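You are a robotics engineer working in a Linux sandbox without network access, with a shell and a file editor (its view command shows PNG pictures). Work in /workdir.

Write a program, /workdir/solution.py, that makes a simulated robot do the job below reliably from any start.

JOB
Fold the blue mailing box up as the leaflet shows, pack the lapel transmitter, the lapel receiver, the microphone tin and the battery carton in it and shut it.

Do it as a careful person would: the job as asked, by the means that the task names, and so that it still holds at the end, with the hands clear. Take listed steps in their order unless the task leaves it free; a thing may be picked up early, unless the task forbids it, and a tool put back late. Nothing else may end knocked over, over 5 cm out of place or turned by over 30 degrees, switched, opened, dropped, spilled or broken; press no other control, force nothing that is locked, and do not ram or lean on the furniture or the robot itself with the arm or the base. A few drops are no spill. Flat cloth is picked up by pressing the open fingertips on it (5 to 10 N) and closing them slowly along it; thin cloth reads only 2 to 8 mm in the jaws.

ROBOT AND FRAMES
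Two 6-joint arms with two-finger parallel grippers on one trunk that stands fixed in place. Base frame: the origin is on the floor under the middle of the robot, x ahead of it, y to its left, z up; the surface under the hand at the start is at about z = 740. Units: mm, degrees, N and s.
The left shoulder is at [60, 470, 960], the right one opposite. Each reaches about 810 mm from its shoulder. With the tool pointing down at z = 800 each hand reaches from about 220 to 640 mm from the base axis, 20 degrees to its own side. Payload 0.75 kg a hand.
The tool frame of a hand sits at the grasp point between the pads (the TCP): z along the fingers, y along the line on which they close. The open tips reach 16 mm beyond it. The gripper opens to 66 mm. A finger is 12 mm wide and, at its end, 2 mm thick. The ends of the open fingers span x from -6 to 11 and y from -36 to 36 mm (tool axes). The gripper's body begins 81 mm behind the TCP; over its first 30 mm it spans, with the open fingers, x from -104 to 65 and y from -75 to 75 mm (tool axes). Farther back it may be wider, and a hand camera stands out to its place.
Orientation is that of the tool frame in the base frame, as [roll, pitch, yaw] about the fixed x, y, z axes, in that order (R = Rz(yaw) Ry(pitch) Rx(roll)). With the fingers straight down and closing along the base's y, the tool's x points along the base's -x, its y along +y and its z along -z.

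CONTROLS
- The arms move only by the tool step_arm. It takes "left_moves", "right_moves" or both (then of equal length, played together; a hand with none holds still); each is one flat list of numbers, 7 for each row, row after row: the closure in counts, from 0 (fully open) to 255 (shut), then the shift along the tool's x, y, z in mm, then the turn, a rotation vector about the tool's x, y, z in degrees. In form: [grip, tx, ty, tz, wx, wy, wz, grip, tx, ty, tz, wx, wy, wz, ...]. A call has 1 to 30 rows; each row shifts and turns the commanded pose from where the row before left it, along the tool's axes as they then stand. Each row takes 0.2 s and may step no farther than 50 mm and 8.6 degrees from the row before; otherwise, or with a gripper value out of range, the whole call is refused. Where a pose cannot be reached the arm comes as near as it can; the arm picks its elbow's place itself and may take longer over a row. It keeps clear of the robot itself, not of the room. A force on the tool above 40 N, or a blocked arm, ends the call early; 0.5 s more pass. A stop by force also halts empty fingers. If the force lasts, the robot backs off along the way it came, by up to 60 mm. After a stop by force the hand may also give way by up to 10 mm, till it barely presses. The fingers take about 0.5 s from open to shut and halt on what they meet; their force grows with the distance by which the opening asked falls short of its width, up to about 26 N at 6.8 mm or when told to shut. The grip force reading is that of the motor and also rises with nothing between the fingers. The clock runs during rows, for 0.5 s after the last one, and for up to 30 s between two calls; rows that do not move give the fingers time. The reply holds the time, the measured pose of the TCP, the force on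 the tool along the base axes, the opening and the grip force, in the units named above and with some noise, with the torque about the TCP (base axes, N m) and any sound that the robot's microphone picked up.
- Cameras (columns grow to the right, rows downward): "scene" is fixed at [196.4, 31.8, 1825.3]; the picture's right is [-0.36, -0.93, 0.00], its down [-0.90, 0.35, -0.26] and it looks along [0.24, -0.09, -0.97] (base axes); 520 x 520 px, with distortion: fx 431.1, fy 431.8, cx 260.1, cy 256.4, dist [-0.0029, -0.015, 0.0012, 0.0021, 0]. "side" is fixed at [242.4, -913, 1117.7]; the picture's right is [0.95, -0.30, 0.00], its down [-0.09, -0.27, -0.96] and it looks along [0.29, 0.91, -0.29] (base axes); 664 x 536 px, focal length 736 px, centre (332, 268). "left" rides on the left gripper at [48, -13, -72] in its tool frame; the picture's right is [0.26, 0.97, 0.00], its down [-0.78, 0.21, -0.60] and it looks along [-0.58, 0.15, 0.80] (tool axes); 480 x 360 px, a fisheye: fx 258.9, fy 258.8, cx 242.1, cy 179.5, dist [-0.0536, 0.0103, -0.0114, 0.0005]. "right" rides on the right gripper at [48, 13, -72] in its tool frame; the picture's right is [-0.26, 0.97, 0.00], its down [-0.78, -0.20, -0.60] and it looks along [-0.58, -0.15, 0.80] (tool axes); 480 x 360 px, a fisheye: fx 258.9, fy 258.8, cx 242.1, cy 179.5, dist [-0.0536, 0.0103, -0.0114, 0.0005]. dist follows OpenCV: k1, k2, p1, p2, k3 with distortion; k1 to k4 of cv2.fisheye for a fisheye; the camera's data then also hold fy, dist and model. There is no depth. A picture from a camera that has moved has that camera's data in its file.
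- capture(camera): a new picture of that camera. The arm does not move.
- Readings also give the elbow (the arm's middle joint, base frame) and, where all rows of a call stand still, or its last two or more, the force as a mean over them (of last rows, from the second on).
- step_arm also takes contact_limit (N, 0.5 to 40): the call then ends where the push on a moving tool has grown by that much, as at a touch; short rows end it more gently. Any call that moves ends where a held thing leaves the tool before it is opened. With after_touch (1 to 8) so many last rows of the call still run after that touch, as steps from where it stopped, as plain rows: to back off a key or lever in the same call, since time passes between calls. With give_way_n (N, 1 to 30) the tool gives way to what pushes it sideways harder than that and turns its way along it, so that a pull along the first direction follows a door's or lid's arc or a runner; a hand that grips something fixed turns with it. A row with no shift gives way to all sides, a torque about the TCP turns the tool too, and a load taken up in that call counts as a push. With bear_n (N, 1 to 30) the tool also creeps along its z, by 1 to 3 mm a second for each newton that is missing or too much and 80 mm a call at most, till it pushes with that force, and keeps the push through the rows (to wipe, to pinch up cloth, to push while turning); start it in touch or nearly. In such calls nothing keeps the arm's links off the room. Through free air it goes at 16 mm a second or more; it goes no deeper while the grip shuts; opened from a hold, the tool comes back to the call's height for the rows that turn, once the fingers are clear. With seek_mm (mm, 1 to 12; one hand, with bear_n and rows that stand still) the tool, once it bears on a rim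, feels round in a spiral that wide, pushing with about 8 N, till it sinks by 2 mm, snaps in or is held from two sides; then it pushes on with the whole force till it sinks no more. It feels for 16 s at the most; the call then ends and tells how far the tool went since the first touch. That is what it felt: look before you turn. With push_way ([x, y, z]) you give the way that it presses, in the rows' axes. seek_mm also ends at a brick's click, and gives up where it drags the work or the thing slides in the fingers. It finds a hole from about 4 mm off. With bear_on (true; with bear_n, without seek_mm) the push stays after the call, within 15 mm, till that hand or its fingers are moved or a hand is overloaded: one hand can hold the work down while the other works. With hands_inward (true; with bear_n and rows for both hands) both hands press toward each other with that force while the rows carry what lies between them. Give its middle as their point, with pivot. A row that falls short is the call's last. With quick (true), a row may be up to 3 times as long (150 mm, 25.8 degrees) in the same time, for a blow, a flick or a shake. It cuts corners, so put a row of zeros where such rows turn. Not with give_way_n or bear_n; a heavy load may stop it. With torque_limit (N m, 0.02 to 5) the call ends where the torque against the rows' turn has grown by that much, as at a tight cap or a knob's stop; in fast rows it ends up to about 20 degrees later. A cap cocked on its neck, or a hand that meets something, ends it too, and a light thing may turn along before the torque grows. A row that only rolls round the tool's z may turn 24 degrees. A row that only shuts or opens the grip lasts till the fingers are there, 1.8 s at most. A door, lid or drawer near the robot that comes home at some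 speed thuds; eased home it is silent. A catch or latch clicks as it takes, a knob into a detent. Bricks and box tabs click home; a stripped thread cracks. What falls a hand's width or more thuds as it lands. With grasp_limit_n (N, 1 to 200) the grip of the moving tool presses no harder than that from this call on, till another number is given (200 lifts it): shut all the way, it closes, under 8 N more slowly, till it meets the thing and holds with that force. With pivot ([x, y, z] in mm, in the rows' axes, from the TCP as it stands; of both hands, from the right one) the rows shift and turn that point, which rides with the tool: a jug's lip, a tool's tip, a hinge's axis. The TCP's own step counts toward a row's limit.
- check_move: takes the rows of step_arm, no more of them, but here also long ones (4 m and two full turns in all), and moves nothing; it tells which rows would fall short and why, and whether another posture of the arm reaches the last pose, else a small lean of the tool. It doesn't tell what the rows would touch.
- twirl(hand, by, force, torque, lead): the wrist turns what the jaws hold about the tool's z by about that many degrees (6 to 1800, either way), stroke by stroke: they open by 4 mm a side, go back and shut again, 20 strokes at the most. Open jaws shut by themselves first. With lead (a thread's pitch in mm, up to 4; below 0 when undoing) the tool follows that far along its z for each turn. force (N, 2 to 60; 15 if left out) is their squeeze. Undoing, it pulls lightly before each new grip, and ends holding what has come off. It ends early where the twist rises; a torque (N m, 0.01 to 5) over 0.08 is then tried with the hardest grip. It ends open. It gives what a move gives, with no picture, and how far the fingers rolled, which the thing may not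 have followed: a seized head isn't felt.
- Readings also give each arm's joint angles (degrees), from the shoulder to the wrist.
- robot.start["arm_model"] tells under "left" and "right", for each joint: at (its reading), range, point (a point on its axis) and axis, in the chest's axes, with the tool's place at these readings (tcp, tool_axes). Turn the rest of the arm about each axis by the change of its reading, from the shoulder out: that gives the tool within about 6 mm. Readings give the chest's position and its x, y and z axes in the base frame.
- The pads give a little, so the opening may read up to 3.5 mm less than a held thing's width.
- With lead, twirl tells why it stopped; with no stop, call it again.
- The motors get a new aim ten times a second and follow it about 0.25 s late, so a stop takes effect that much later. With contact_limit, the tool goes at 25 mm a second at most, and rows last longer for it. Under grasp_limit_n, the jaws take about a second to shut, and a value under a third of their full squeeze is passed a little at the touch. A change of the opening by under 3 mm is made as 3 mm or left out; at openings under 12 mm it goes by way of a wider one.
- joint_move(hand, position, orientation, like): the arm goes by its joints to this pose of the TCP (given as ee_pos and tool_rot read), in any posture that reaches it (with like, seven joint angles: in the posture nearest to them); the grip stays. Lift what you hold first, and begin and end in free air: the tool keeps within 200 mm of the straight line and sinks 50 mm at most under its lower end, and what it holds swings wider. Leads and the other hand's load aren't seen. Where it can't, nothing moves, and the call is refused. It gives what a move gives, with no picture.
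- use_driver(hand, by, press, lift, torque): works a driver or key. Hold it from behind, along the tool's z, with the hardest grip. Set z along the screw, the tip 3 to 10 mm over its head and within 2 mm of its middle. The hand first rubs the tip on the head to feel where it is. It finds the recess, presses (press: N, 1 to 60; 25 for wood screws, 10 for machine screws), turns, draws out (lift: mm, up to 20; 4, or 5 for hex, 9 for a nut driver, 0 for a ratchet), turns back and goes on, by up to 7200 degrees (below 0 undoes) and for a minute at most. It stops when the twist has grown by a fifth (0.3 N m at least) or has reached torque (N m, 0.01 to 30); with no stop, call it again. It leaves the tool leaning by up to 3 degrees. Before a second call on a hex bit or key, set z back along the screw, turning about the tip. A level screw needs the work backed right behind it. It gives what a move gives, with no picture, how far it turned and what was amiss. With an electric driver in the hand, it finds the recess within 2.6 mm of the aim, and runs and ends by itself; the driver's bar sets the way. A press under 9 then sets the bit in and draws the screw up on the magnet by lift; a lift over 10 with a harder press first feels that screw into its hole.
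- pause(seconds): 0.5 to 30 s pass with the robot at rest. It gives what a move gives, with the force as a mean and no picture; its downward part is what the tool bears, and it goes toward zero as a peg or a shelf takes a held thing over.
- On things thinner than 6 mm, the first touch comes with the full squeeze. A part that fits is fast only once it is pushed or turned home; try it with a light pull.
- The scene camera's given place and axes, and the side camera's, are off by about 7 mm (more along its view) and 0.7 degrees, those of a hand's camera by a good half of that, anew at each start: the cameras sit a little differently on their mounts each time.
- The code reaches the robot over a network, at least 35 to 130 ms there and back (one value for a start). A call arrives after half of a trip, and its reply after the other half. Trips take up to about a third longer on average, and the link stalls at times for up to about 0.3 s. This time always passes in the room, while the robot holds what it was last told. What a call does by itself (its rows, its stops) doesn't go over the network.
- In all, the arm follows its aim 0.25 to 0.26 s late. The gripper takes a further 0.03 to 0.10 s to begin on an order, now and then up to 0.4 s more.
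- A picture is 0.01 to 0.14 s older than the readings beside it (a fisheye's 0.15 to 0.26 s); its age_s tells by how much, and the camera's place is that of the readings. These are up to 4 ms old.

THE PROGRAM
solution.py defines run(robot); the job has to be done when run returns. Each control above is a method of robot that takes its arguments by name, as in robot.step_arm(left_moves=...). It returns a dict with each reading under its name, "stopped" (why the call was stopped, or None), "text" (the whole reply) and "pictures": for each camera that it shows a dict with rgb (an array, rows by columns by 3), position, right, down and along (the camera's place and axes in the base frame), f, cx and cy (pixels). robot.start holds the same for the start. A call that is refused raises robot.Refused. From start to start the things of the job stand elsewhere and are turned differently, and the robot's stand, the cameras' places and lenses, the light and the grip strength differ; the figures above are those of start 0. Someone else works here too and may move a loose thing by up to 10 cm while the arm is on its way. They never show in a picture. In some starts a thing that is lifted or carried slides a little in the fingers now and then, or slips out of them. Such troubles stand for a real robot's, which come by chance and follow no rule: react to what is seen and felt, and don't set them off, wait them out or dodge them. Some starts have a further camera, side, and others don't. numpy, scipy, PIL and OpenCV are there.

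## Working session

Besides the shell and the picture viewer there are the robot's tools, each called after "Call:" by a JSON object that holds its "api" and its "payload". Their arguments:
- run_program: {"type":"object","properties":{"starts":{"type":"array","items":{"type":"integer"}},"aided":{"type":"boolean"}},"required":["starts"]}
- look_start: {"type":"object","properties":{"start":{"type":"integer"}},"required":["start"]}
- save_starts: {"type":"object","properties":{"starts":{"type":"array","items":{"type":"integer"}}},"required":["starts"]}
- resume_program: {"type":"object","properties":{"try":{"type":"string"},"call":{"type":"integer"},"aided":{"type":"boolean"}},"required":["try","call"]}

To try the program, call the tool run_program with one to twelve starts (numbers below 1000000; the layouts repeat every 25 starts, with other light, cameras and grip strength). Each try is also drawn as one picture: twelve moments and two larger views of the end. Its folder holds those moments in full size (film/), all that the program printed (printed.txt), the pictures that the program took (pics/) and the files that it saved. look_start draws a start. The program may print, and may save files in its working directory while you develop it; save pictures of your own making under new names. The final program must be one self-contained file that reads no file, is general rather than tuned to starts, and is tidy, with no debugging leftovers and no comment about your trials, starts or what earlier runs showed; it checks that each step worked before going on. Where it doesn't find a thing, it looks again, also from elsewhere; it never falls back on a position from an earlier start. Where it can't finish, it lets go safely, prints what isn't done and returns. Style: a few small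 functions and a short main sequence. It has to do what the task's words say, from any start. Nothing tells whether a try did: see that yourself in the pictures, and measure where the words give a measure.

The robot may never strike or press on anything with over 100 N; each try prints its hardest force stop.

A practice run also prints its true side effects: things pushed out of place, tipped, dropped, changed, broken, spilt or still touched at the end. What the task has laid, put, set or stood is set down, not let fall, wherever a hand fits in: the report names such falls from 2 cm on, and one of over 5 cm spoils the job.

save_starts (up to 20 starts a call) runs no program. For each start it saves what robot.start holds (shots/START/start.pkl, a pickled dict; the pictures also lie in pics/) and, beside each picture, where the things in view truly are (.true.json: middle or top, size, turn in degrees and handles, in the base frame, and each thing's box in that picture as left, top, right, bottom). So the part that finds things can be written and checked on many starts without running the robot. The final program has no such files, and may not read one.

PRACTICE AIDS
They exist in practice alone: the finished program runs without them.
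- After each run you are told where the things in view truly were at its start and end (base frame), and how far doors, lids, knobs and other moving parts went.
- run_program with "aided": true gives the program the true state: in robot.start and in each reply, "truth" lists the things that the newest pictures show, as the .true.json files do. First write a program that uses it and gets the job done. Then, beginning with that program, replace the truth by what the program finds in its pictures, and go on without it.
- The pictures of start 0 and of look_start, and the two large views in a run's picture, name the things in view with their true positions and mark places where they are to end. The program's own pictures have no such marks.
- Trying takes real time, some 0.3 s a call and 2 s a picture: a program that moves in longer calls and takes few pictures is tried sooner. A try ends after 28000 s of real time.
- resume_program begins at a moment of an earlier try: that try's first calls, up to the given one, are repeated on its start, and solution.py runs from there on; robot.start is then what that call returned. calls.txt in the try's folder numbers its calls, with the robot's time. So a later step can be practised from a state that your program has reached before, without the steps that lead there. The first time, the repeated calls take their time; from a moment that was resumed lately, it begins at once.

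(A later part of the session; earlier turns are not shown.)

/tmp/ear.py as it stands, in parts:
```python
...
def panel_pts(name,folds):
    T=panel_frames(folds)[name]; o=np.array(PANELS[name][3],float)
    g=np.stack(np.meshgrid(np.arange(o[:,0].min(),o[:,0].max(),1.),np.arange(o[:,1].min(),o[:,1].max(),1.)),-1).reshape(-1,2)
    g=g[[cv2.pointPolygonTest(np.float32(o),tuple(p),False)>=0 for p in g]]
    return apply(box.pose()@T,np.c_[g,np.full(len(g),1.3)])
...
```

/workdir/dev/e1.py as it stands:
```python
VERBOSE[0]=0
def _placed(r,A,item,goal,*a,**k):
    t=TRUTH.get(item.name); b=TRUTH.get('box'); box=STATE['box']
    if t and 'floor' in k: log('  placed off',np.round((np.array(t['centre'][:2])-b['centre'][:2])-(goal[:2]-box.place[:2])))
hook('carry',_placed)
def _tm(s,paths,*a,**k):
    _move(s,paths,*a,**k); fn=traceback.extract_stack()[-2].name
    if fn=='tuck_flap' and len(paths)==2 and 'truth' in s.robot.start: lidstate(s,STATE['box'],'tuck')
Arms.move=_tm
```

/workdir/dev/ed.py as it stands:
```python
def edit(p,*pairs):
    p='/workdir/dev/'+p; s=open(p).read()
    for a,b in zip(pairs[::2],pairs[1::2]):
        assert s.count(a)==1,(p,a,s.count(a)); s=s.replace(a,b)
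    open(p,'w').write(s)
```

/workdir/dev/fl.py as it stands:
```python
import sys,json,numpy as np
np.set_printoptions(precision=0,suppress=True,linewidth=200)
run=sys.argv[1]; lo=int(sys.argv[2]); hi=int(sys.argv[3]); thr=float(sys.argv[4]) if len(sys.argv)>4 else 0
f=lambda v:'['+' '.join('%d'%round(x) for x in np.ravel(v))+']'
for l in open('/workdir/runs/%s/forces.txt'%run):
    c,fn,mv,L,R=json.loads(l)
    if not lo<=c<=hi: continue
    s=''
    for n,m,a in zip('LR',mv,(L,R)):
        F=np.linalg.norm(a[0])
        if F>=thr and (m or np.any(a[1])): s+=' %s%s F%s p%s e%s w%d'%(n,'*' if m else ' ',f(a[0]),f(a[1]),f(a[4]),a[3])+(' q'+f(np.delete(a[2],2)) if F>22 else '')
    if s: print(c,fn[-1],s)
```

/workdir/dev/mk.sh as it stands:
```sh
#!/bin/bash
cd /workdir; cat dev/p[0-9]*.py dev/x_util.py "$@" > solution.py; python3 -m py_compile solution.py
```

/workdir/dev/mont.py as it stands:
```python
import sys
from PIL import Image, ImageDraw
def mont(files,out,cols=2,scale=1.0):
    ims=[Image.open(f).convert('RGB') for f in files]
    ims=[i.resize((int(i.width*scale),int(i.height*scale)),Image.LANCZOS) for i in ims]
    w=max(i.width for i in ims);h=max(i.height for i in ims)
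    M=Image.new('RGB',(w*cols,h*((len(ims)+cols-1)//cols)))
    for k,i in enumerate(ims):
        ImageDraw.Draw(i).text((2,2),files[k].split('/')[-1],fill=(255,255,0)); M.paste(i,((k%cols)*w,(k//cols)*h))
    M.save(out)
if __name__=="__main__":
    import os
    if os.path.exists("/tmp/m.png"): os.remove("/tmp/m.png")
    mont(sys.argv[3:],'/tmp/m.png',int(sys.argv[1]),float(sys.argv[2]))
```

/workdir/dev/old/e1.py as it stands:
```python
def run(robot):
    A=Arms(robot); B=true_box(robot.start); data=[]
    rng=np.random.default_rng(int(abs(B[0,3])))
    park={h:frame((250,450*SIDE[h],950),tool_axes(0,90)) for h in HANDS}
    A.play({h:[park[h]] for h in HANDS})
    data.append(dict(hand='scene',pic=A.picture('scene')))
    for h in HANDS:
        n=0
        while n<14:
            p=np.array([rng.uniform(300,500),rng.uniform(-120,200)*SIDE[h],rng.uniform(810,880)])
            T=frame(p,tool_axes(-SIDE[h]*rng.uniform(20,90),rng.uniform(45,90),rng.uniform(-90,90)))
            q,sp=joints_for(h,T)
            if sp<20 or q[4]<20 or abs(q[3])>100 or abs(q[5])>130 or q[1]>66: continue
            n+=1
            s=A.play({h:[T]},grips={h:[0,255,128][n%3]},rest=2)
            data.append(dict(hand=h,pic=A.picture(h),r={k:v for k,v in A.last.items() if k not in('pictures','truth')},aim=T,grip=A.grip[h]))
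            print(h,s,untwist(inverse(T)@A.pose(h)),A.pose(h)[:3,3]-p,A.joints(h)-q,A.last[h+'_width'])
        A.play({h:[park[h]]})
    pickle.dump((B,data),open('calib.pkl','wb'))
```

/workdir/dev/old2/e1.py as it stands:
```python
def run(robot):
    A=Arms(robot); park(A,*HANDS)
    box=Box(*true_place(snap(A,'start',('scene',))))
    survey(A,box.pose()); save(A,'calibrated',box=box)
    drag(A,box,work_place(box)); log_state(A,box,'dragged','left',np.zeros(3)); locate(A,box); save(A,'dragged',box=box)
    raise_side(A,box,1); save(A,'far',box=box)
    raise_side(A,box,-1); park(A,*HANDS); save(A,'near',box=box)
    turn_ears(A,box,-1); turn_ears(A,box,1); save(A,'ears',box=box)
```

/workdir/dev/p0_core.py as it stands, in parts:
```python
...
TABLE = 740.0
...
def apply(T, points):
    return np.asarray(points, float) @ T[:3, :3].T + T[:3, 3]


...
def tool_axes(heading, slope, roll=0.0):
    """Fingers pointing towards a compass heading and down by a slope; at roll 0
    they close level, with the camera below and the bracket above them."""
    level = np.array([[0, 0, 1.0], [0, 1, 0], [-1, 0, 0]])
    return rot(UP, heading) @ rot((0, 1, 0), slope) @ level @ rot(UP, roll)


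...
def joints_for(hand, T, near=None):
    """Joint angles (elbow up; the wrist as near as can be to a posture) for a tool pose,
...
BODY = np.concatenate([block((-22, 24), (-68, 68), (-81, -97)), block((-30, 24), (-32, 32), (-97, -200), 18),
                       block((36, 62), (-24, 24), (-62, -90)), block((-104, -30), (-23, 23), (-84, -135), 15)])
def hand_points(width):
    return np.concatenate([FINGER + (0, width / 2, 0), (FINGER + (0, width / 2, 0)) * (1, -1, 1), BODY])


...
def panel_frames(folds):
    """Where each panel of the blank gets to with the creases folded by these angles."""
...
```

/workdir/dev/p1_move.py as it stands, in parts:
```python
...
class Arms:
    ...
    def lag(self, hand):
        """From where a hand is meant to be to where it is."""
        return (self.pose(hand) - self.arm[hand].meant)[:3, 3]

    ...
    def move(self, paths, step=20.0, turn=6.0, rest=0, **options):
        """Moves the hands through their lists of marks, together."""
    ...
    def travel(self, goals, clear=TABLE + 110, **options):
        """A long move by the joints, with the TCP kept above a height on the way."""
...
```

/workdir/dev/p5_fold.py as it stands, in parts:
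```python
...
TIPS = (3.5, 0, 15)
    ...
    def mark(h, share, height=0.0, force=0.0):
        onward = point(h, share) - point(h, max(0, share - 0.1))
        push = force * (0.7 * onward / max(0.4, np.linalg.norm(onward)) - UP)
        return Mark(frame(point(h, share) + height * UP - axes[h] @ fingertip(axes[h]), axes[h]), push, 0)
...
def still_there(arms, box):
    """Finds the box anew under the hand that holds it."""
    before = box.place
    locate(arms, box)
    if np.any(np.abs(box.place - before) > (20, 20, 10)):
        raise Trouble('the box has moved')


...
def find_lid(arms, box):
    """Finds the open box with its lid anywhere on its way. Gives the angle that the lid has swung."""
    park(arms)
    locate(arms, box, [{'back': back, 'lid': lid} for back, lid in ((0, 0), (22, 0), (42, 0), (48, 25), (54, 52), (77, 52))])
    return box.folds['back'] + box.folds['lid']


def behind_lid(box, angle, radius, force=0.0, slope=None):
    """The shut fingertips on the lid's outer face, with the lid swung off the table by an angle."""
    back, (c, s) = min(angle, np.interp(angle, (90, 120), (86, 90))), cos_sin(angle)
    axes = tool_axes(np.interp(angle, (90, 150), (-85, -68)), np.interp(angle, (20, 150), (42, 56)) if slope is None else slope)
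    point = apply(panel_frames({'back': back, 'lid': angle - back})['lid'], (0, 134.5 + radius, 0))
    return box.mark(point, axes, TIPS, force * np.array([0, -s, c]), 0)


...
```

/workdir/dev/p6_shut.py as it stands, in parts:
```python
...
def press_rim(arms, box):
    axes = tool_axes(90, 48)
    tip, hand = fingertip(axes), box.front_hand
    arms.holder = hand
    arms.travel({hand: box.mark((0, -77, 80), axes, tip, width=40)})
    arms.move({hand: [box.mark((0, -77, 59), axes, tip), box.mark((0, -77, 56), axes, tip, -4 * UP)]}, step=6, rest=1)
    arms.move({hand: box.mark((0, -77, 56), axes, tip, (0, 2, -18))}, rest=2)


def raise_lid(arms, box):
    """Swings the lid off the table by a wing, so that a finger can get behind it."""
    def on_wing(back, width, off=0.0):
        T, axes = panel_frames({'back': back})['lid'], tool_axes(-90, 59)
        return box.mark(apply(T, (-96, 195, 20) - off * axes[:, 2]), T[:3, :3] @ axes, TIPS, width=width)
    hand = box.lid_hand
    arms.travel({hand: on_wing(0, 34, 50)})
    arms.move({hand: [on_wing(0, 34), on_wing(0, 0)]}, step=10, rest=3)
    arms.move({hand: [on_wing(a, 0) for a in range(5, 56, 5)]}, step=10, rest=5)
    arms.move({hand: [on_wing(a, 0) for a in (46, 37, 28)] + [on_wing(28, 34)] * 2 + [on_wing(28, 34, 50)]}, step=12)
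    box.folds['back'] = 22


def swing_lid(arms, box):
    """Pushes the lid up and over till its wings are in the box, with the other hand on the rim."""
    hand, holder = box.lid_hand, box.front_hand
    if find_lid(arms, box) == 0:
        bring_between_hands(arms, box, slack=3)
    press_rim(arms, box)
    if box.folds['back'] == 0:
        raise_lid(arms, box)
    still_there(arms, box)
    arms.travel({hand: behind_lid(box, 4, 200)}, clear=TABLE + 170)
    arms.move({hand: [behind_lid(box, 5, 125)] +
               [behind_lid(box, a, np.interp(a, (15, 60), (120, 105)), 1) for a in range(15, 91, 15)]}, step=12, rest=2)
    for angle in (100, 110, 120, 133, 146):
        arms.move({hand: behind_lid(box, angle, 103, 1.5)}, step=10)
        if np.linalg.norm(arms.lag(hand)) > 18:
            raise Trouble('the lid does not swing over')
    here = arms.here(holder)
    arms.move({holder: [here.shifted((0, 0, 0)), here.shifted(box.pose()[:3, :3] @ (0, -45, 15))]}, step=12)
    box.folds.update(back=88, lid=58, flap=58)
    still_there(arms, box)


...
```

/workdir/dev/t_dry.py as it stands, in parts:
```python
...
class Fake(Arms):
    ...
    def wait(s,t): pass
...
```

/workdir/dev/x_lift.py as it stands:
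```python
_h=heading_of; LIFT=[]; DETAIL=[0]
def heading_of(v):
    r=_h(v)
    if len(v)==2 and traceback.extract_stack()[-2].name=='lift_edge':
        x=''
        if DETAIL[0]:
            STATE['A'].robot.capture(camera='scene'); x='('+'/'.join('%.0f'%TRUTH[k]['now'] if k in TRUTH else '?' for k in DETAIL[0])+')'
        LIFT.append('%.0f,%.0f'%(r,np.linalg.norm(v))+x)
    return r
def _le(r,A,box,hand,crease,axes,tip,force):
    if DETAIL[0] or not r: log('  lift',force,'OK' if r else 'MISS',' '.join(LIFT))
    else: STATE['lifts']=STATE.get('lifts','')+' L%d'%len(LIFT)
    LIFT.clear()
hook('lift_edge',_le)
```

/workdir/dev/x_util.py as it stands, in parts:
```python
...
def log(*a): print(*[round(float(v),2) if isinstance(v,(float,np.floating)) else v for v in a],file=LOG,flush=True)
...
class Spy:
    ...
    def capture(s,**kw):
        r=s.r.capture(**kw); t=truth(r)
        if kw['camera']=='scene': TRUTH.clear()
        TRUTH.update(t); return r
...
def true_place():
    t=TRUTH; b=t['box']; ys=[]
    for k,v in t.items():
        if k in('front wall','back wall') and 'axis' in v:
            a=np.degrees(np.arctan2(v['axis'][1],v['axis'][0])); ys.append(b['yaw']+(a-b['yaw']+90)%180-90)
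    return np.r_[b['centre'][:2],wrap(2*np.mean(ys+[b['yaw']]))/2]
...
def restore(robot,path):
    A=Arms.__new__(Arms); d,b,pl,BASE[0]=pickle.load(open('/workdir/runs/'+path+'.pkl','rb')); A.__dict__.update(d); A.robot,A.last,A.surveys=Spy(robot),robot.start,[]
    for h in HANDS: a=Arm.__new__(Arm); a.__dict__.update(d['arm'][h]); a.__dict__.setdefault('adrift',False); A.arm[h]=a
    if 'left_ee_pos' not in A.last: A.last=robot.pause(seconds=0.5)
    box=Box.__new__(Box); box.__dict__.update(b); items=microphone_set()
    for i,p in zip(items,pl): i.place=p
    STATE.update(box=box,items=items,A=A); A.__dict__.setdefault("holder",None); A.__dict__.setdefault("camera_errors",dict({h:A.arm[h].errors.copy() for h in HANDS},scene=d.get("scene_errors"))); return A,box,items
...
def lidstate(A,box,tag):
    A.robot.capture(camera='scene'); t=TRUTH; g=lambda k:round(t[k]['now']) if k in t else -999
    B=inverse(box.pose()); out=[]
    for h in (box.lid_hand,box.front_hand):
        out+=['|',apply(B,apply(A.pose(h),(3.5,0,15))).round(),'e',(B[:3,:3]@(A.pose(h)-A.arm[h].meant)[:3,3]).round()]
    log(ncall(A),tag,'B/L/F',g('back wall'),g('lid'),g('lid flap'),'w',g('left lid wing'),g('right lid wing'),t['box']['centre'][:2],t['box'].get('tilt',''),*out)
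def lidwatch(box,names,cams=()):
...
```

View /workdir/runs/113_start97/film.png

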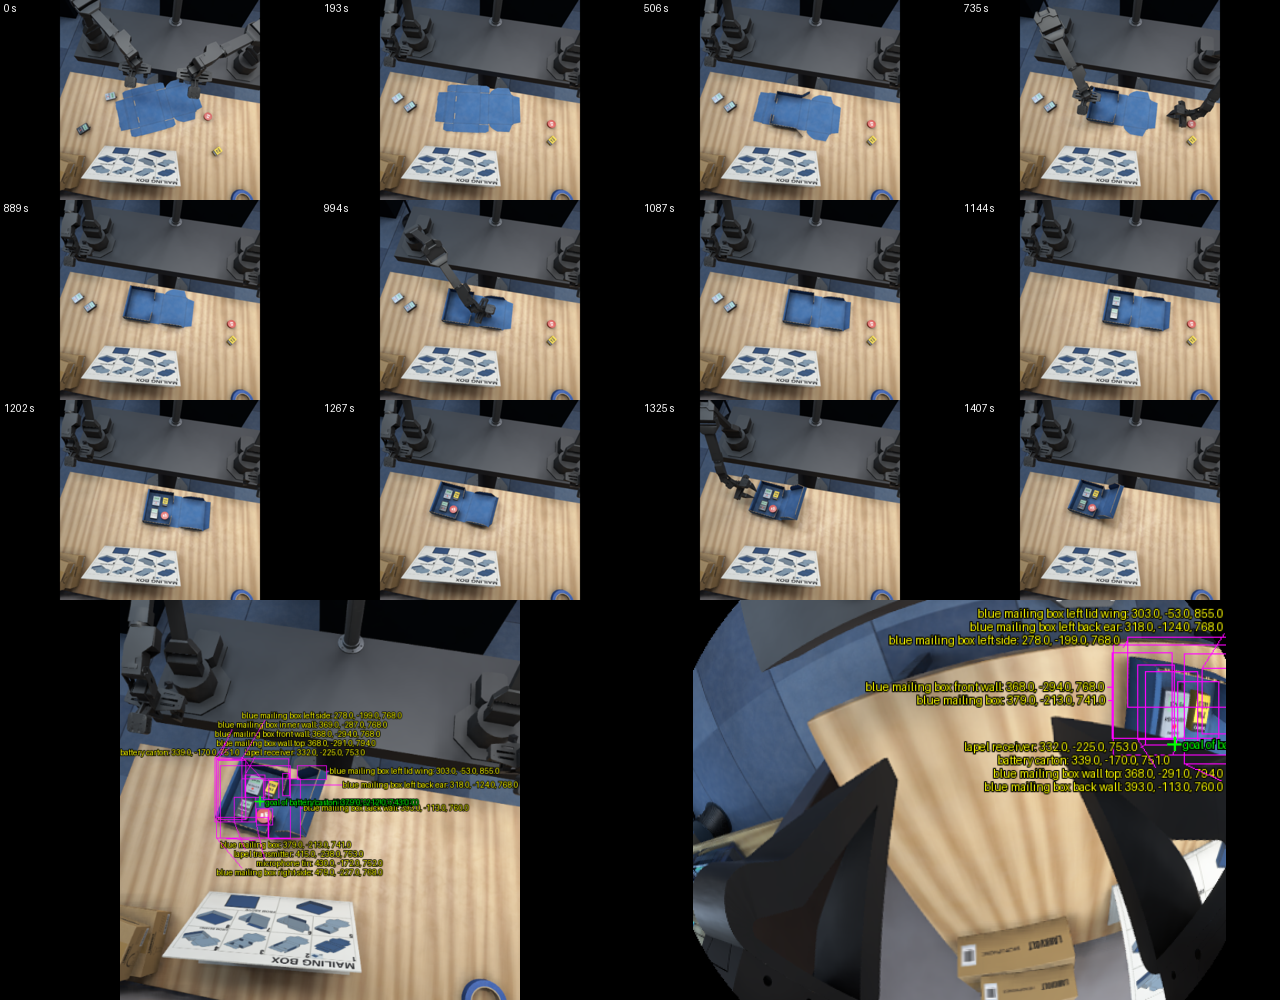

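```bash
cd /workdir; python3 dev/fl.py 113_start97 555 575; echo;  python3 dev/fl.py 113_start89 536 554; echo; python3 dev/fl.py 113_start90 530 548; grep -A3 "> 553" runs/113_start97/log.txt | cut -c1-250
```

```text
558 _tm  R* F[-3 -2 4] p[0 0 0] e[-5 1 -1] w40
559 _tm  R* F[-1 0 10] p[0 0 -4] e[-4 2 -1] w40
560 _tm  R* F[-2 -2 22] p[0 2 -18] e[-4 2 -1] w40 q[35 34 101 65 40 -106]
561 _tm  L* F[2 -1 3] p[0 0 0] e[-3 1 1] w33 R  F[-1 -2 23] p[0 2 -18] e[-4 2 -1] w40 q[35 34 101 65 40 -105]
562 _tm  L* F[-6 5 5] p[0 0 0] e[-1 0 0] w2 R  F[-2 -3 23] p[0 2 -18] e[-4 2 -1] w40 q[35 34 101 65 40 -105]
563 _tm  L* F[-5 10 -2] p[0 0 0] e[-3 1 -3] w2 R  F[-2 -4 24] p[0 2 -18] e[-4 2 -1] w40 q[35 34 101 64 40 -105]
564 _tm  L* F[-1 -1 -5] p[0 0 0] e[-1 2 0] w33 R  F[-1 -3 24] p[0 2 -18] e[-4 2 -1] w40 q[35 34 101 64 40 -105]
566 _tm  L* F[-4 1 3] p[0 0 0] e[0 0 -2] w0 R  F[-2 -2 24] p[0 2 -18] e[-4 2 -1] w40 q[35 34 101 64 40 -105]
567 _tm  L* F[-6 6 2] p[0 -1 0] e[0 2 0] w0 R  F[1 0 3] p[0 2 -18] e[-16 -7 -29] w40
568 _tm  L* F[-6 7 1] p[0 -1 0] e[0 2 0] w0 R  F[1 0 2] p[0 2 -18] e[-17 -7 -30] w40
569 _tm  L* F[-6 8 2] p[0 -2 0] e[-1 1 -1] w0 R  F[1 1 3] p[0 2 -18] e[-17 -7 -30] w40
570 _tm  L* F[-6 8 2] p[0 -1 0] e[1 1 0] w0 R  F[1 0 3] p[0 2 -18] e[-17 -7 -30] w40
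571 _tm  L* F[-7 8 1] p[0 -1 -1] e[1 0 0] w0 R  F[1 0 3] p[0 2 -18] e[-17 -7 -30] w40
572 _tm  L* F[-5 11 4] p[0 -1 -1] e[11 6 2] w0 R  F[1 -1 4] p[0 2 -18] e[-16 -9 -30] w40
573 _tm  L* F[-4 9 2] p[0 -1 -1] e[4 5 -1] w0 R  F[1 0 4] p[0 2 -18] e[-16 -9 -30] w40
574 _tm  L  F[-4 8 2] p[0 -1 -1] e[2 3 -2] w0 R* F[7 5 -5] p[0 0 0] e[-2 -1 1] w40

537 _tm  L* F[-3 3 3] p[0 0 0] e[-6 1 -2] w40
538 _tm  L* F[-2 3 10] p[0 0 -4] e[-5 0 -1] w39
539 _tm  L* F[-8 7 25] p[0 -2 -18] e[-5 0 -1] w39 q[37 35 99 66 40 -105]
540 _tm  L  F[-8 6 25] p[0 -2 -18] e[-5 -1 -1] w39 q[36 35 99 66 40 -105] R* F[2 0 3] p[0 0 0] e[-4 0 0] w33
541 _tm  L  F[-6 6 25] p[0 -2 -18] e[-5 -1 -1] w39 q[37 35 99 66 40 -105] R* F[-4 -3 4] p[0 0 0] e[-2 0 -1] w1
542 _tm  L  F[-4 6 25] p[0 -2 -18] e[-5 -1 -1] w39 q[36 35 98 66 40 -105] R* F[-6 -10 -1] p[0 0 0] e[-3 -2 -2] w1
543 _tm  L  F[-5 6 25] p[0 -2 -18] e[-5 -1 -1] w39 q[37 35 98 66 40 -105] R* F[0 -2 -5] p[0 0 0] e[1 -2 -1] w33
545 _tm  L  F[-4 4 24] p[0 -2 -18] e[-4 -1 -1] w39 q[37 35 98 66 40 -105] R* F[-5 0 4] p[0 0 0] e[-2 1 1] w0
546 _tm  L  F[0 0 3] p[0 -2 -18] e[-15 7 -29] w40 R* F[-6 -7 2] p[0 1 0] e[0 -2 0] w0
547 _tm  L  F[-1 0 2] p[0 -2 -18] e[-15 7 -29] w40 R* F[-7 -8 1] p[0 1 0] e[0 -1 0] w0
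548 _tm  L  F[0 1 2] p[0 -2 -18] e[-15 8 -30] w40 R* F[-7 -7 1] p[0 2 0] e[-3 0 1] w0
549 _tm  L  F[0 1 2] p[0 -2 -18] e[-15 8 -30] w40 R* F[-6 -8 0] p[0 1 0] e[-2 0 0] w0
550 _tm  L  F[-1 1 2] p[0 -2 -18] e[-14 9 -30] w40 R* F[-6 -10 2] p[0 1 -1] e[0 -1 2] w0
551 _tm  L  F[0 2 4] p[0 -2 -18] e[-12 11 -30] w39 R* F[-5 -10 2] p[0 1 -1] e[6 -6 2] w0
552 _tm  L  F[0 1 1] p[0 -2 -18] e[-12 11 -30] w40 R* F[-7 -12 4] p[0 1 -1] e[1 -5 -3] w0
553 _tm  L* F[5 -4 -5] p[0 0 0] e[-2 2 -1] w40 R  F[-5 -7 1] p[0 1 -1] e[-1 -3 -3] w0

530 _tm  R* F[0 -2 3] p[0 0 0] e[-3 0 0] w40
531 _tm  R* F[-4 -3 10] p[0 0 -4] e[-2 0 1] w40
532 _tm  R* F[-4 -5 23] p[0 2 -18] e[-2 0 0] w40 q[35 33 104 66 38 -108]
533 _tm  L* F[1 -1 3] p[0 0 0] e[-2 2 1] w34 R  F[-3 -5 24] p[0 2 -18] e[-2 0 0] w40 q[35 33 104 65 38 -108]
534 _tm  L* F[-4 4 5] p[0 0 0] e[0 0 0] w2 R  F[-3 -5 23] p[0 2 -18] e[-2 0 0] w40 q[35 33 104 65 38 -108]
535 _tm  L* F[-5 10 -2] p[0 0 0] e[0 2 -2] w2 R  F[-2 -5 25] p[0 2 -18] e[-2 0 0] w40 q[35 33 104 65 38 -108]
536 _tm  L* F[1 0 -4] p[0 0 0] e[0 2 0] w33 R  F[-3 -5 23] p[0 2 -18] e[-2 0 0] w40 q[35 33 104 65 38 -108]
538 _tm  L* F[-5 -1 4] p[0 0 0] e[-2 1 3] w0 R  F[0 -1 22] p[0 2 -18] e[-2 1 0] w40 q[35 33 104 65 38 -108]
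539 _tm  L* F[-6 6 1] p[0 -1 0] e[-2 1 0] w0 R  F[0 -7 26] p[0 2 -18] e[4 -7 0] w39 q[34 33 104 65 38 -108]
540 _tm  L* F[-6 6 1] p[0 -1 0] e[-2 1 0] w0 R  F[0 -7 25] p[0 2 -18] e[4 -7 0] w39 q[34 33 104 65 38 -108]
541 _tm  L* F[-6 8 1] p[0 -2 0] e[-2 0 0] w0 R  F[-1 -7 26] p[0 2 -18] e[4 -7 0] w39 q[34 33 104 65 38 -108]
542 _tm  L* F[-7 8 0] p[0 -1 0] e[-1 0 1] w0 R  F[0 -8 25] p[0 2 -18] e[4 -7 0] w39 q[34 33 104 65 38 -108]
543 _tm  L* F[-6 9 1] p[0 -1 -1] e[0 2 0] w0 R  F[0 -7 26] p[0 2 -18] e[4 -7 0] w39 q[34 33 104 65 38 -108]
544 _tm  L* F[-7 8 2] p[0 -1 -1] e[-1 1 0] w0 R  F[0 -6 26] p[0 2 -18] e[4 -7 0] w39 q[34 33 104 65 38 -108]
545 _tm  L* F[-6 9 2] p[0 -1 -1] e[-2 -1 -1] w0 R  F[0 -6 26] p[0 2 -18] e[4 -7 0] w39 q[34 33 104 65 38 -108]
546 _tm  L  F[-3 6 2] p[0 -1 -1] e[-2 -1 -2] w0 R* F[4 3 -6] p[0 0 0] e[-1 -2 1] w40
548 _tm  L  F[-4 6 1] p[0 -1 -1] e[-2 -1 -2] w0 R* F[-2 -2 -5] p[0 0 0] e[0 -1 1] w0
> 553 shut
TROUBLE 575 Trouble('the box cannot be made out') [390.0, -201.0] -5.0 Bw=46 LBear=87 Lwing=90 Lside=90 lid=15 flap=58 RBear=87 Rwing=89 Rside=90 wtop=94
> 581 shut
TROUBLE 595 Trouble('the lid does not swing over') [390.0, -201.0] -5.0 Bw=8 Fw=90 inw=85 LBear=86 LFear=90 Lside=90 RBear=87 RFear=90 Rside=90 wtop=94
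```

```bash
cd /workdir; cat dev/e5.py; cat > dev/e6.py <<'EOF'
def run(robot):
    A,box,items=restore(robot,open('/workdir/dev/POINT').read().split()[0])
    hand, holder = box.lid_hand, box.front_hand
    find_lid(A,box); log('place',box.place,true_place())
    press_rim(A,box); raise_lid(A,box); still_there(A,box); log('place',box.place,true_place())
    A.travel({hand: behind_lid(box, 4, 200)}, clear=TABLE + 170)
    A.move({hand: behind_lid(box, 5, 125)},step=12); lidstate(A,box,'5')
    for a in (15,30,45,60,68,75,82,90,100,110):
        A.move({hand:behind_lid(box, a, np.interp(a, (15, 60), (120, 105)), 1)}, step=12); lidstate(A,box,str(a))
        if a in (60,75,90): A.robot.capture(camera=holder)
EOF
echo "113_start97/c553 0" > dev/POINT; dev/mk.sh dev/x_lift.py dev/e1.py dev/e6.py
```

```text
def run(robot):
    p,drift=open('/workdir/dev/POINT').read().split()
    A,box,items=restore(robot,p)
    for a in A.arm.values(): a.adrift=drift=='0'
    lidwatch(box,('swing_lid','tuck_flap'))
    try: attempt(A,shut,box)
    except Trouble as e: log('GAVE UP',e)
```

Call:
{"api": "resume_program", "payload": {"try": "113_start97", "call": 553, "aided": true}}

```text
start 97: the program ran to its end; ended at 1243 s after 35 calls; force stops 0; side effects: lapel box lid is still touched; lapel box roll is still touched; picture: runs/114_start97/film.png
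truly, at the start (base frame, mm): blue mailing box middle [411.0, -75.0, 741.0], turned 25.0 degrees; lapel transmitter middle [605.0, -430.0, 750.0], turned 44.0 degrees; blue mailing box inside top [410.0, -73.0, 743.0], turned 25.0 degrees; lapel receiver middle [377.0, -322.0, 750.0], turned 25.0 degrees; microphone tin middle [400.0, 299.0, 749.0], turned 74.0 degrees; battery carton middle [596.0, 369.0, 748.0], turned -138.0 degrees; blue mailing box left side middle [294.0, -129.0, 741.0], turned to 0.0 degrees (shut 90.0, open 0.0); blue mailing box left front ear middle [340.0, -226.0, 741.0], turned to -0.0 degrees (shut 90.0, open 0.0); blue mailing box left back ear middle [249.0, -31.0, 741.0], turned to 0.0 degrees (shut 90.0, open 0.0); blue mailing box front wall middle [456.0, -173.0, 741.0], turned to -0.0 degrees (shut 90.0, open 0.0); blue mailing box wall top middle [469.0, -200.0, 741.0], turned to -0.0 degrees (shut 90.0, open 0.0); blue mailing box back wall middle [365.0, 23.0, 741.0], turned to -0.0 degrees (shut 90.0, open 0.0); blue mailing box lid middle [321.0, 117.0, 741.0], turned to -0.0 degrees (shut 90.0, open 0.0); blue mailing box inner wall middle [482.0, -226.0, 741.0], turned to -0.0 degrees (shut 90.0, open 0.0); blue mailing box lid flap middle [279.0, 206.0, 741.0], turned to 0.0 degrees (shut 90.0, open 0.0); blue mailing box right lid wing middle [426.0, 170.0, 741.0], turned to 0.0 degrees (shut 90.0, open 0.0)
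truly, at the end (base frame, mm): blue mailing box middle [402.0, -32.0, 741.0], turned -1.0 degrees; lapel transmitter middle [437.0, -55.0, 753.0], turned 90.0 degrees; blue mailing box inside top [402.0, -30.0, 743.0], turned -1.0 degrees; lapel receiver middle [355.0, -54.0, 753.0], turned 89.0 degrees; microphone tin middle [446.0, 9.0, 752.0], turned 15.0 degrees; battery carton middle [358.0, 2.0, 751.0], turned -91.0 degrees; blue mailing box wall top middle [400.0, -110.0, 794.0], turned to 94.2 degrees (shut 90.0, open 0.0); blue mailing box inner wall middle [401.0, -106.0, 768.0], turned to 85.0 degrees (shut 90.0, open 0.0); blue mailing box front wall middle [400.0, -114.0, 768.0], turned to 90.4 degrees (shut 90.0, open 0.0); blue mailing box lid middle [404.0, 38.0, 870.0], turned to 7.7 degrees (shut 90.0, open 0.0); blue mailing box lid flap middle [403.0, 7.0, 955.0], turned to 59.1 degrees (shut 90.0, open 0.0); blue mailing box left front ear middle [328.0, -109.0, 768.0], turned to 89.9 degrees (shut 90.0, open 0.0); blue mailing box right front ear middle [473.0, -112.0, 768.0], turned to 89.9 degrees (shut 90.0, open 0.0); blue mailing box left lid wing middle [306.0, 20.0, 871.0], turned to 90.0 degrees (shut 90.0, open 0.0); blue mailing box right lid wing middle [501.0, 15.0, 871.0], turned to 88.6 degrees (shut 90.0, open 0.0); blue mailing box left side middle [301.0, -30.0, 768.0], turned to 89.8 degrees (shut 90.0, open 0.0)
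truly, parts that move: blue mailing box left side turns from 90 (shut) to 0 (open) degrees: 0 at the start, 0 to 159.3 on the way, 89.8 at the end; blue mailing box left front ear turns from 90 (shut) to 0 (open) degrees: -0 at the start, -73.2 to 152.9 on the way, 89.9 at the end; blue mailing box left back ear turns from 90 (shut) to 0 (open) degrees: 0 at the start, -73.2 to 150.4 on the way, 85.9 at the end; blue mailing box front wall turns from 90 (shut) to 0 (open) degrees: -0 at the start, -0 to 90.5 on the way, 90.4 at the end; blue mailing box wall top turns from 90 (shut) to 0 (open) degrees: -0 at the start, -0 to 97 on the way, 94.2 at the end; blue mailing box back wall turns from 90 (shut) to 0 (open) degrees: -0 at the start, -0.1 to 87.7 on the way, 51.7 at the end; blue mailing box lid turns from 90 (shut) to 0 (open) degrees: -0 at the start, -1.4 to 8.2 on the way, 7.7 at the end; blue mailing box inner wall turns from 90 (shut) to 0 (open) degrees: -0 at the start, -0 to 109.6 on the way, 85 at the end
```

```bash
cd /workdir; cat runs/114_start97/log.txt | cut -c1-200; ls runs/114_start97/pics | tail -40 | grep png | tr '\n' ' '; python3 dev/mont.py 3 0.9 $(ls runs/114_start97/pics/*right.png | tail -3)
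```

```text
place [404.  -12.7   0.8] [401.   -8.    1.1]
place [405.5 -12.3   0.6] [401.   -8.    0.8]
565 5 B/L/F -999 -1 66 w -999 89 [401.0, -29.0] 0 | [  4. 268.  15.] e [ 4.  9. -1.] | [ -9. -77.  45.] e [ -8.  -3. -14.]
567 15 B/L/F -999 -1 63 w -999 89 [402.0, -30.0] 0 | [  8. 261.  46.] e [ 8. 12.  1.] | [-10. -77.  45.] e [ -8.  -3. -14.]
569 30 B/L/F -999 2 60 w -999 89 [402.0, -32.0] 0 | [ 10. 241.  87.] e [ 9. 13.  3.] | [-10. -78.  45.] e [ -8.  -3. -14.]
571 45 B/L/F -999 4 59 w 90 89 [402.0, -32.0] 0 | [ -0. 199. 116.] e [-0.  1.  0.] | [-10. -78.  45.] e [ -8.  -3. -14.]
573 60 B/L/F -999 6 59 w 90 89 [402.0, -32.0] 0 | [ -0. 163. 138.] e [-0.  1.  0.] | [-10. -78.  45.] e [ -8.  -3. -14.]
576 68 B/L/F -999 6 59 w 90 89 [402.0, -32.0] 0 | [ -1. 142. 147.] e [-1.  1. -0.] | [-10. -78.  45.] e [ -8.  -3. -14.]
578 75 B/L/F -999 7 59 w 90 89 [402.0, -32.0] 0 | [ -1. 124. 152.] e [-1.  1. -1.] | [-10. -78.  45.] e [ -8.  -3. -14.]
581 82 B/L/F -999 7 59 w 90 89 [402.0, -32.0] 0 | [ -1. 105. 157.] e [-1.  1. -0.] | [-10. -78.  45.] e [ -8.  -3. -14.]
583 90 B/L/F -999 7 59 w 90 89 [402.0, -32.0] 0 | [ -1.  87. 158.] e [-1.  1. -1.] | [-10. -78.  45.] e [ -8.  -3. -14.]
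586 100 B/L/F -999 7 59 w 90 89 [402.0, -32.0] 0 | [ -0.  67. 158.] e [-0.  0. -0.] | [-10. -78.  45.] e [ -8.  -3. -14.]
588 110 B/L/F -999 8 59 w 90 89 [402.0, -32.0] 0 | [ -1.  49. 153.] e [-1.  1.  0.] | [-10. -78.  45.] e [ -8.  -3. -14.]
612_scene.png 620_scene.png 623_scene.png 625_scene.png 627_scene.png 629_scene.png 631_scene.png 632_right.png 634_scene.png 636_scene.png 637_right.png 639_scene.png 641_scene.png 642_right.png 644_scene.png 646_scene.png 
```

View /tmp/m.png

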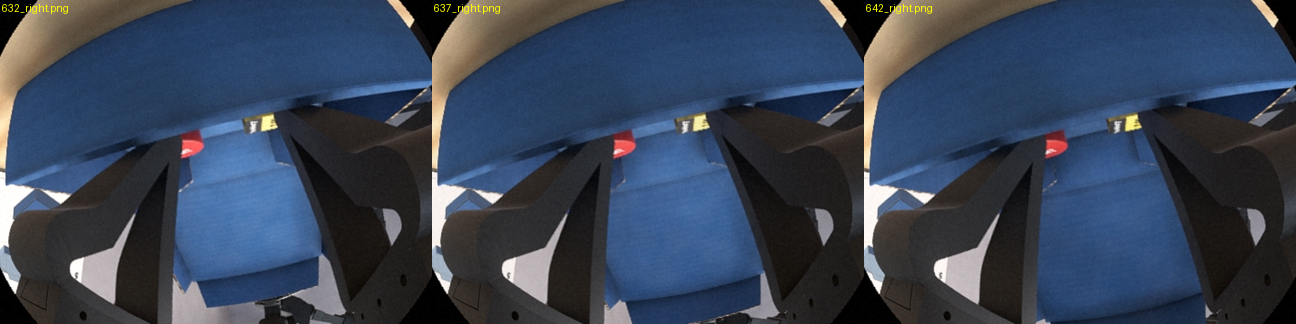

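```bash
cd /workdir; python3 - <<'EOF'
import sys; sys.path.insert(0,'/workdir/dev')
from ed import edit
edit('p6_shut.py','''    arms.move({hand: [behind_lid(box, 5, 125)] +
               [behind_lid(box, a, np.interp(a, (15, 60), (120, 105)), 1) for a in range(15, 91, 15)]}, step=12, rest=2)
    for angle in (100, 110, 120, 133, 146):
        arms.move({hand: behind_lid(box, angle, 103, 1.5)}, step=10)
        if np.linalg.norm(arms.lag(hand)) > 18:
''','''    for angle in (3, 15, 30, 45, 60, 75, 90, 100, 110, 120, 133, 146):
        arms.move({hand: behind_lid(box, angle, np.interp(angle, (20, 70), (140, 103)), min(1.5, angle / 60))}, step=10)
        if np.linalg.norm(arms.lag(hand)) > 18 or arms.lag(holder)[2] < -8:
''',
'''    arms.move({hand: [on_wing(a, 0) for a in range(5, 56, 5)]}, step=10, rest=5)
''','''    arms.move({hand: [on_wing(a, 0) for a in range(5, 56, 5)]}, step=10)
    arms.wait(5)
''')
edit('x_util.py',"t['box'].get('tilt',''),*out)","t['box'].get('tilt',''),'lidz',t.get('lid',{}).get('centre',[0,0,0])[2],*out)")
EOF
sed -i "s/lidwatch(box,('swing_lid','tuck_flap'))/lidwatch(box,('swing_lid','tuck_flap','raise_lid'))/" dev/e5.py; dev/mk.sh dev/x_lift.py dev/e1.py dev/e5.py
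```

```text
(no output)
```

Call:
{"api": "resume_program", "payload": {"try": "113_start97", "call": 553, "aided": true}}

```text
start 97: the program ran to its end; ended at 1315 s after 73 calls; force stops 0; side effects: none; picture: runs/115_start97/film.png
truly, at the start (base frame, mm): blue mailing box middle [411.0, -75.0, 741.0], turned 25.0 degrees; lapel transmitter middle [605.0, -430.0, 750.0], turned 44.0 degrees; blue mailing box inside top [410.0, -73.0, 743.0], turned 25.0 degrees; lapel receiver middle [377.0, -322.0, 750.0], turned 25.0 degrees; microphone tin middle [400.0, 299.0, 749.0], turned 74.0 degrees; battery carton middle [596.0, 369.0, 748.0], turned -138.0 degrees; blue mailing box left side middle [294.0, -129.0, 741.0], turned to 0.0 degrees (shut 90.0, open 0.0); blue mailing box left front ear middle [340.0, -226.0, 741.0], turned to -0.0 degrees (shut 90.0, open 0.0); blue mailing box left back ear middle [249.0, -31.0, 741.0], turned to 0.0 degrees (shut 90.0, open 0.0); blue mailing box front wall middle [456.0, -173.0, 741.0], turned to -0.0 degrees (shut 90.0, open 0.0); blue mailing box wall top middle [469.0, -200.0, 741.0], turned to -0.0 degrees (shut 90.0, open 0.0); blue mailing box back wall middle [365.0, 23.0, 741.0], turned to -0.0 degrees (shut 90.0, open 0.0); blue mailing box lid middle [321.0, 117.0, 741.0], turned to -0.0 degrees (shut 90.0, open 0.0); blue mailing box inner wall middle [482.0, -226.0, 741.0], turned to -0.0 degrees (shut 90.0, open 0.0); blue mailing box lid flap middle [279.0, 206.0, 741.0], turned to 0.0 degrees (shut 90.0, open 0.0); blue mailing box right lid wing middle [426.0, 170.0, 741.0], turned to 0.0 degrees (shut 90.0, open 0.0)
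truly, at the end (base frame, mm): blue mailing box middle [405.0, -15.0, 741.0], turned 0.0 degrees; lapel transmitter middle [440.0, -37.0, 753.0], turned 90.0 degrees; blue mailing box inside top [405.0, -13.0, 743.0], turned 0.0 degrees; lapel receiver middle [358.0, -37.0, 753.0], turned 89.0 degrees; microphone tin middle [448.0, 28.0, 752.0], turned 16.0 degrees; battery carton middle [360.0, 19.0, 751.0], turned -90.0 degrees; blue mailing box wall top middle [404.0, -93.0, 794.0], turned to 94.2 degrees (shut 90.0, open 0.0); blue mailing box front wall middle [404.0, -97.0, 768.0], turned to 89.5 degrees (shut 90.0, open 0.0); blue mailing box inner wall middle [404.0, -89.0, 768.0], turned to 85.0 degrees (shut 90.0, open 0.0); blue mailing box lid flap middle [405.0, -85.0, 768.0], turned to 85.7 degrees (shut 90.0, open 0.0); blue mailing box left back ear middle [333.0, 64.0, 768.0], turned to 89.5 degrees (shut 90.0, open 0.0)
truly, parts that move: blue mailing box left side turns from 90 (shut) to 0 (open) degrees: 0 at the start, 0 to 89.9 on the way, 89.9 at the end; blue mailing box left front ear turns from 90 (shut) to 0 (open) degrees: -0 at the start, -0 to -0 on the way, -0 at the end; blue mailing box left back ear turns from 90 (shut) to 0 (open) degrees: 0 at the start, 0 to 90 on the way, 89.5 at the end; blue mailing box front wall turns from 90 (shut) to 0 (open) degrees: -0 at the start, -0 to 90.5 on the way, 89.5 at the end; blue mailing box wall top turns from 90 (shut) to 0 (open) degrees: -0 at the start, -0 to 94.7 on the way, 94.2 at the end; blue mailing box back wall turns from 90 (shut) to 0 (open) degrees: -0 at the start, -0 to 90.5 on the way, 87.7 at the end; blue mailing box lid turns from 90 (shut) to 0 (open) degrees: -0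 at the start, -1 to 94.4 on the way, 94.1 at the end; blue mailing box inner wall turns from 90 (shut) to 0 (open) degrees: -0 at the start, -0 to 88.6 on the way, 85 at the end
```

```bash
cd /workdir; cat runs/115_start97/log.txt | cut -c1-170 | sed 's/\. / /g; s/  */ /g'
```

```text
> 553 shut
565 raise B/L/F 0 0 58 w 90 -999 [401.0, -8.0] 0 lidz 742.0 | [-97 196 20.] e [-1 1 0.] | [ -4 -72 58.] e [-4 2 -1.]
567 raise B/L/F 52 3 58 w 90 -999 [401.0, -8.0] 0 lidz 847.0 | [-99 132 102.] e [-3 1 -3.] | [ -4 -72 58.] e [-4 2 -1.]
570 raise B/L/F 7 -1 58 w 90 -999 [401.0, -7.0] 0 lidz 756.0 | [-97 178 121.] e [-1 2 0.] | [ -4 -72 58.] e [-4 2 -1.]
574 swing B/L/F -999 -1 60 w 90 89 [402.0, -8.0] 0 lidz 756.0 | [ 3 288 8.] e [ 3 13 -2.] | [ -5 -73 58.] e [-4 1 -1.]
576 swing B/L/F -999 0 61 w 90 89 [402.0, -8.0] 0 lidz 781.0 | [ 3 278 49.] e [ 3 10 -1.] | [ -5 -73 58.] e [-4 1 -1.]
578 swing B/L/F -999 3 59 w 90 89 [402.0, -8.0] 0 lidz 808.0 | [ 6 257 94.] e [ 6 14 1.] | [ -5 -73 58.] e [-4 1 -1.]
580 swing B/L/F -999 37 59 w 90 89 [404.0, -9.0] 0 lidz 823.0 | [ 11 215 131.] e [10 9 7.] | [ -5 -74 58.] e [-4 1 -1.]
582 swing B/L/F 44 27 59 w 90 89 [404.0, -9.0] 0 lidz 850.0 | [ -0 165 146.] e [-0 0 4.] | [ -5 -73 58.] e [-4 1 -1.]
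584 swing B/L/F 57 28 59 w 90 89 [404.0, -9.0] 0 lidz 862.0 | [ 0 124 151.] e [ 0 1 -1.] | [ -5 -73 58.] e [-4 1 -1.]
586 swing B/L/F 68 32 59 w 90 89 [404.0, -9.0] 0 lidz 866.0 | [ -1 88 157.] e [-1 1 -0.] | [ -5 -73 58.] e [-4 1 -1.]
588 swing B/L/F 74 33 59 w 90 89 [404.0, -9.0] 0 lidz 866.0 | [ -2 68 156.] e [-2 1 -0.] | [ -5 -73 58.] e [-4 1 -1.]
590 swing B/L/F 81 34 59 w 90 89 [404.0, -9.0] 0 lidz 864.0 | [ -1 49 151.] e [-1 0 -1.] | [ -5 -73 58.] e [-4 1 -1.]
592 swing B/L/F 87 35 59 w 90 89 [404.0, -9.0] 0 lidz 859.0 | [ -1 31 144.] e [-1 -0 0.] | [ -5 -73 58.] e [-4 1 -1.]
594 swing B/L/F 90 40 59 w 90 89 [403.0, -13.0] 0 lidz 853.0 | [ -1 13 131.] e [-1 1 1.] | [ -6 -73 54.] e [-5 2 -5.]
596 swing B/L/F 90 54 59 w 90 89 [403.0, -13.0] 0 lidz 840.0 | [ -1 -4 113.] e [-1 -1 0.] | [ -6 -73 54.] e [-5 2 -5.]
598 swing B/L/F 90 54 59 w 90 89 [403.0, -13.0] 0 lidz 839.0 | [ -1 -4 113.] e [-1 -1 -0.] | [ -1 -120 73.] e [ 0 -1 -1.]
602 tuck_ B/L/F 90 65 59 w 90 89 [403.0, -13.0] 0 lidz 826.0 | [-1 13 86.] e [-1 -0 0.] | [ 0 -122 82.] e [ 0 -0 2.]
604 tuck_ B/L/F 90 64 113 w 90 89 [404.0, -14.0] 0 lidz 827.0 | [ 0 13 87.] e [ 0 -0 1.] | [ -2 -62 61.] e [-2 -1 -3.]
606 tuck_ B/L/F 90 67 113 w 90 89 [405.0, -15.0] 0 lidz 824.0 | [ 1 11 84.] e [ 1 -1 2.] | [ -2 -64 60.] e [-2 -2 -4.]
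608 tuck_ B/L/F 89 74 114 w 90 89 [405.0, -15.0] 0 lidz 817.0 | [ 1 10 78.] e [1 0 0.] | [ -3 -66 62.] e [-3 -2 -2.]
610 tuck_ B/L/F 89 77 114 w 90 89 [405.0, -15.0] 0 lidz 813.0 | [ 1 9 74.] e [1 0 0.] | [ -1 -67 63.] e [-1 -1 -1.]
612 tuck_ B/L/F 88 80 95 w 90 89 [405.0, -15.0] 0 lidz 810.0 | [ 1 10 71.] e [ 1 1 -2.] | [ -0 -102 77.] e [-0 -1 1.]
614 tuck_ B/L/F 88 94 86 w 90 88 [405.0, -15.0] 0 lidz 791.0 | [-0 9 54.] e [-0 3 -3.] | [ -1 -102 77.] e [-1 -1 1.]
< ok 62s d0 [405.0, -15.0] 0.0 Fw=90 inw=85 LBear=90 flap=86 wtop=94
```

```bash
cd /workdir; cat > /tmp/wing.py <<'EOF'
exec(open('/tmp/ear.py').read().split('for e,hand')[0])
box.place=np.array((397,-11,0.))
for y,z,slope in ((195,20,59),(200,28,50),(205,30,46),(215,30,44),(225,30,42),(235,30,42)):
    def on_wing(back, width, off=0.0):
        T, axes = panel_frames({'back': back})['lid'], tool_axes(-90, slope)
        return box.mark(apply(T, (-96, y, z) - off * axes[:, 2]), T[:3, :3] @ axes, TIPS, width=width)
    f={'wing-':88,'flap':62}
    P=cKDTree(np.r_[panel_pts('wing-',f),panel_pts('flap',f)])
    cl=[round(P.query(apply(on_wing(0,34,off).pose,BODY))[0].min()) for off in (0,15,30,50)]
    cf=[round(P.query(apply(on_wing(0,34,off).pose,hand_points(34)[:-len(BODY)]))[0].min()) for off in (0,15,30,50)]
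    print(y,z,slope,cl,cf)
    for yy in (-11,11,-39):
      box.place[1]=yy
      for a in (0,55,70,75):
        T=on_wing(a,0).pose; p=apply(T,BODY); q,sp=joints_for('left',T)
        print('   ',a,q,round(sp),round(np.hypot(np.maximum(p[:,0]-178,0),np.maximum(p[:,2]-833,0)).min()),end='')
      print()
    box.place[1]=-11
EOF
python3 /tmp/wing.py
```

```text
195 20 59 [20, 33, 42, 59] [15, 15, 15, 21]
    0 [  37.   22.  132.   76.   25. -124.] 306 55    55 [ 61.  37.  77. -11.  87. -26.] 98 105    70 [ 65.  54.  49. -17. 112. -26.] 33 97    75 [ 66.  62.  35. -20. 123. -29.] 13 92
    0 [  33.   21.  135.   77.   26. -128.] 318 55    55 [ 60.  34.  84. -12.  84. -27.] 117 105    70 [ 64.  49.  60. -17. 107. -26.] 53 97    75 [ 65.  55.  49. -19. 116. -27.] 33 92
    0 [  41.   24.  128.   74.   24. -118.] 288 55    55 [ 63.  42.  68. -11.  91. -25.] 73 105    70 [ 66.  64.  30. -17. 122. -28.] 8 97    75 [ 67.  74.  11. -22. 134. -33.] -13 92
200 28 50 [17, 21, 33, 51] [15, 15, 16, 23]
    0 [  31.   23.  136.   93.   33. -145.] 323 55    55 [ 60.  31.  84.  -8.  78. -28.] 118 120    70 [ 64.  47.  58. -13. 103. -26.] 49 113    75 [ 65.  54.  46. -15. 112. -27.] 27 109
    0 [  27.   22.  138.   91.   35. -147.] 334 55    55 [ 58.  28.  90.  -8.  76. -29.] 136 120    70 [ 63.  42.  66. -13.  98. -26.] 69 113    75 [ 64.  48.  57. -15. 107. -26.] 47 109
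    0 [  36.   24.  132.   94.   32. -142.] 308 55    55 [ 61.  35.  76.  -7.  82. -27.] 94 120    70 [ 65.  54.  44. -13. 109. -26.] 24 113    75 [ 66.  67.  20. -16. 124. -29.] 2 109
205 30 46 [9, 16, 29, 49] [15, 15, 16, 23]
    0 [  28.   24.  137.   97.   38. -152.] 330 55    55 [ 59.  28.  88.  -6.  74. -29.] 129 128    70 [ 63.  43.  62. -11.  98. -26.] 59 122    75 [ 65.  50.  51. -13. 107. -26.] 36 118
    0 [  24.   23.  139.   95.   40. -154.] 340 55    55 [ 57.  25.  93.  -6.  72. -30.] 147 128    70 [ 62.  39.  70. -12.  94. -26.] 78 122    75 [ 64.  45.  61. -14. 102. -26.] 55 118
    0 [  33.   25.  134.   99.   36. -149.] 316 55    55 [ 60.  32.  80.  -6.  77. -28.] 106 128    70 [ 65.  50.  50. -11. 104. -26.] 34 122    75 [ 66.  59.  33. -14. 116. -27.] 11 118
215 30 44 [3, 18, 33, 53] [15, 15, 15, 22]
    0 [  25.   24.  139.   98.   41. -156.] 337 55    55 [ 58.  25.  90.  -5.  73. -30.] 138 137    70 [ 63.  40.  65. -11.  96. -26.] 65 133    75 [ 64.  47.  54. -13. 105. -26.] 41 128
    0 [  21.   24.  140.   95.   42. -158.] 345 55    55 [ 56.  22.  95.  -5.  70. -32.] 156 137    70 [ 62.  36.  72. -11.  93. -27.] 84 133    75 [ 63.  42.  63. -13. 101. -26.] 61 128
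    0 [  31.   25.  136.  101.   39. -154.] 324 55    55 [ 60.  29.  83.  -5.  76. -29.] 115 137    70 [ 64.  47.  53. -10. 102. -26.] 40 133    75 [ 65.  55.  38. -13. 113. -27.] 16 128
225 30 42 [9, 23, 38, 58] [15, 15, 15, 21]
    0 [  22.   25.  140.   98.   44. -160.] 342 55    55 [ 57.  22.  93.  -4.  71. -32.] 146 145    70 [ 62.  38.  67. -10.  95. -27.] 71 143    75 [ 64.  44.  57. -12. 103. -26.] 47 137
    0 [  18.   25.  141.   95.   45. -161.] 349 55    55 [ 55.  19.  97.  -4.  69. -33.] 163 145    70 [ 61.  34.  75. -10.  91. -27.] 90 143    75 [ 63.  39.  65. -12.  99. -27.] 66 137
    0 [  28.   26.  137.  102.   42. -158.] 330 55    55 [ 59.  27.  86.  -4.  74. -30.] 123 145    70 [ 64.  43.  57. -10. 100. -26.] 47 143    75 [ 65.  52.  42. -12. 110. -27.] 22 137
235 30 42 [16, 31, 46, 66] [15, 15, 15, 24]
    0 [  20.   25.  140.   97.   45. -160.] 345 55    55 [ 57.  21.  93.  -4.  72. -32.] 148 153    70 [ 62.  36.  68. -10.  96. -27.] 72 152    75 [ 64.  43.  57. -12. 104. -27.] 47 144
    0 [  15.   25.  142.   93.   46. -162.] 352 55    55 [ 55.  18.  98.  -4.  70. -33.] 165 153    70 [ 61.  32.  75. -10.  92. -28.] 91 152    75 [ 63.  38.  65. -12. 100. -27.] 66 144
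    0 [  26.   26.  138.  101.   43. -158.] 335 55    55 [ 58.  25.  86.  -4.  74. -30.] 126 153    70 [ 64.  42.  57. -10. 100. -26.] 48 152    75 [ 65.  51.  43. -12. 111. -27.] 22 144
```

```bash
cd /workdir; python3 - <<'EOF'
import sys; sys.path.insert(0,'/workdir/dev')
from ed import edit
edit('p6_shut.py',"tool_axes(-90, 59)","tool_axes(-90, 50)","(-96, 195, 20)","(-96, 210, 27)","range(5, 56, 5)","range(4, 69, 4)",
"for a in (46, 37, 28)]","for a in (58, 48, 38, 28)]","np.interp(angle, (20, 70), (140, 103))","np.interp(angle, (55, 90), (134, 103))",
"for angle in (3, 15,","for angle in (4, 15,",
"box.mark((0, -77, 80), axes","box.mark((0, -79, 80), axes","box.mark((0, -77, 59), axes, tip), box.mark((0, -77, 56)","box.mark((0, -79, 59), axes, tip), box.mark((0, -79, 56)","box.mark((0, -77, 56), axes, tip, (0, 2","box.mark((0, -79, 56), axes, tip, (0, 2")
EOF
dev/mk.sh dev/x_lift.py dev/e1.py dev/e5.py
```

```text
(no output)
```

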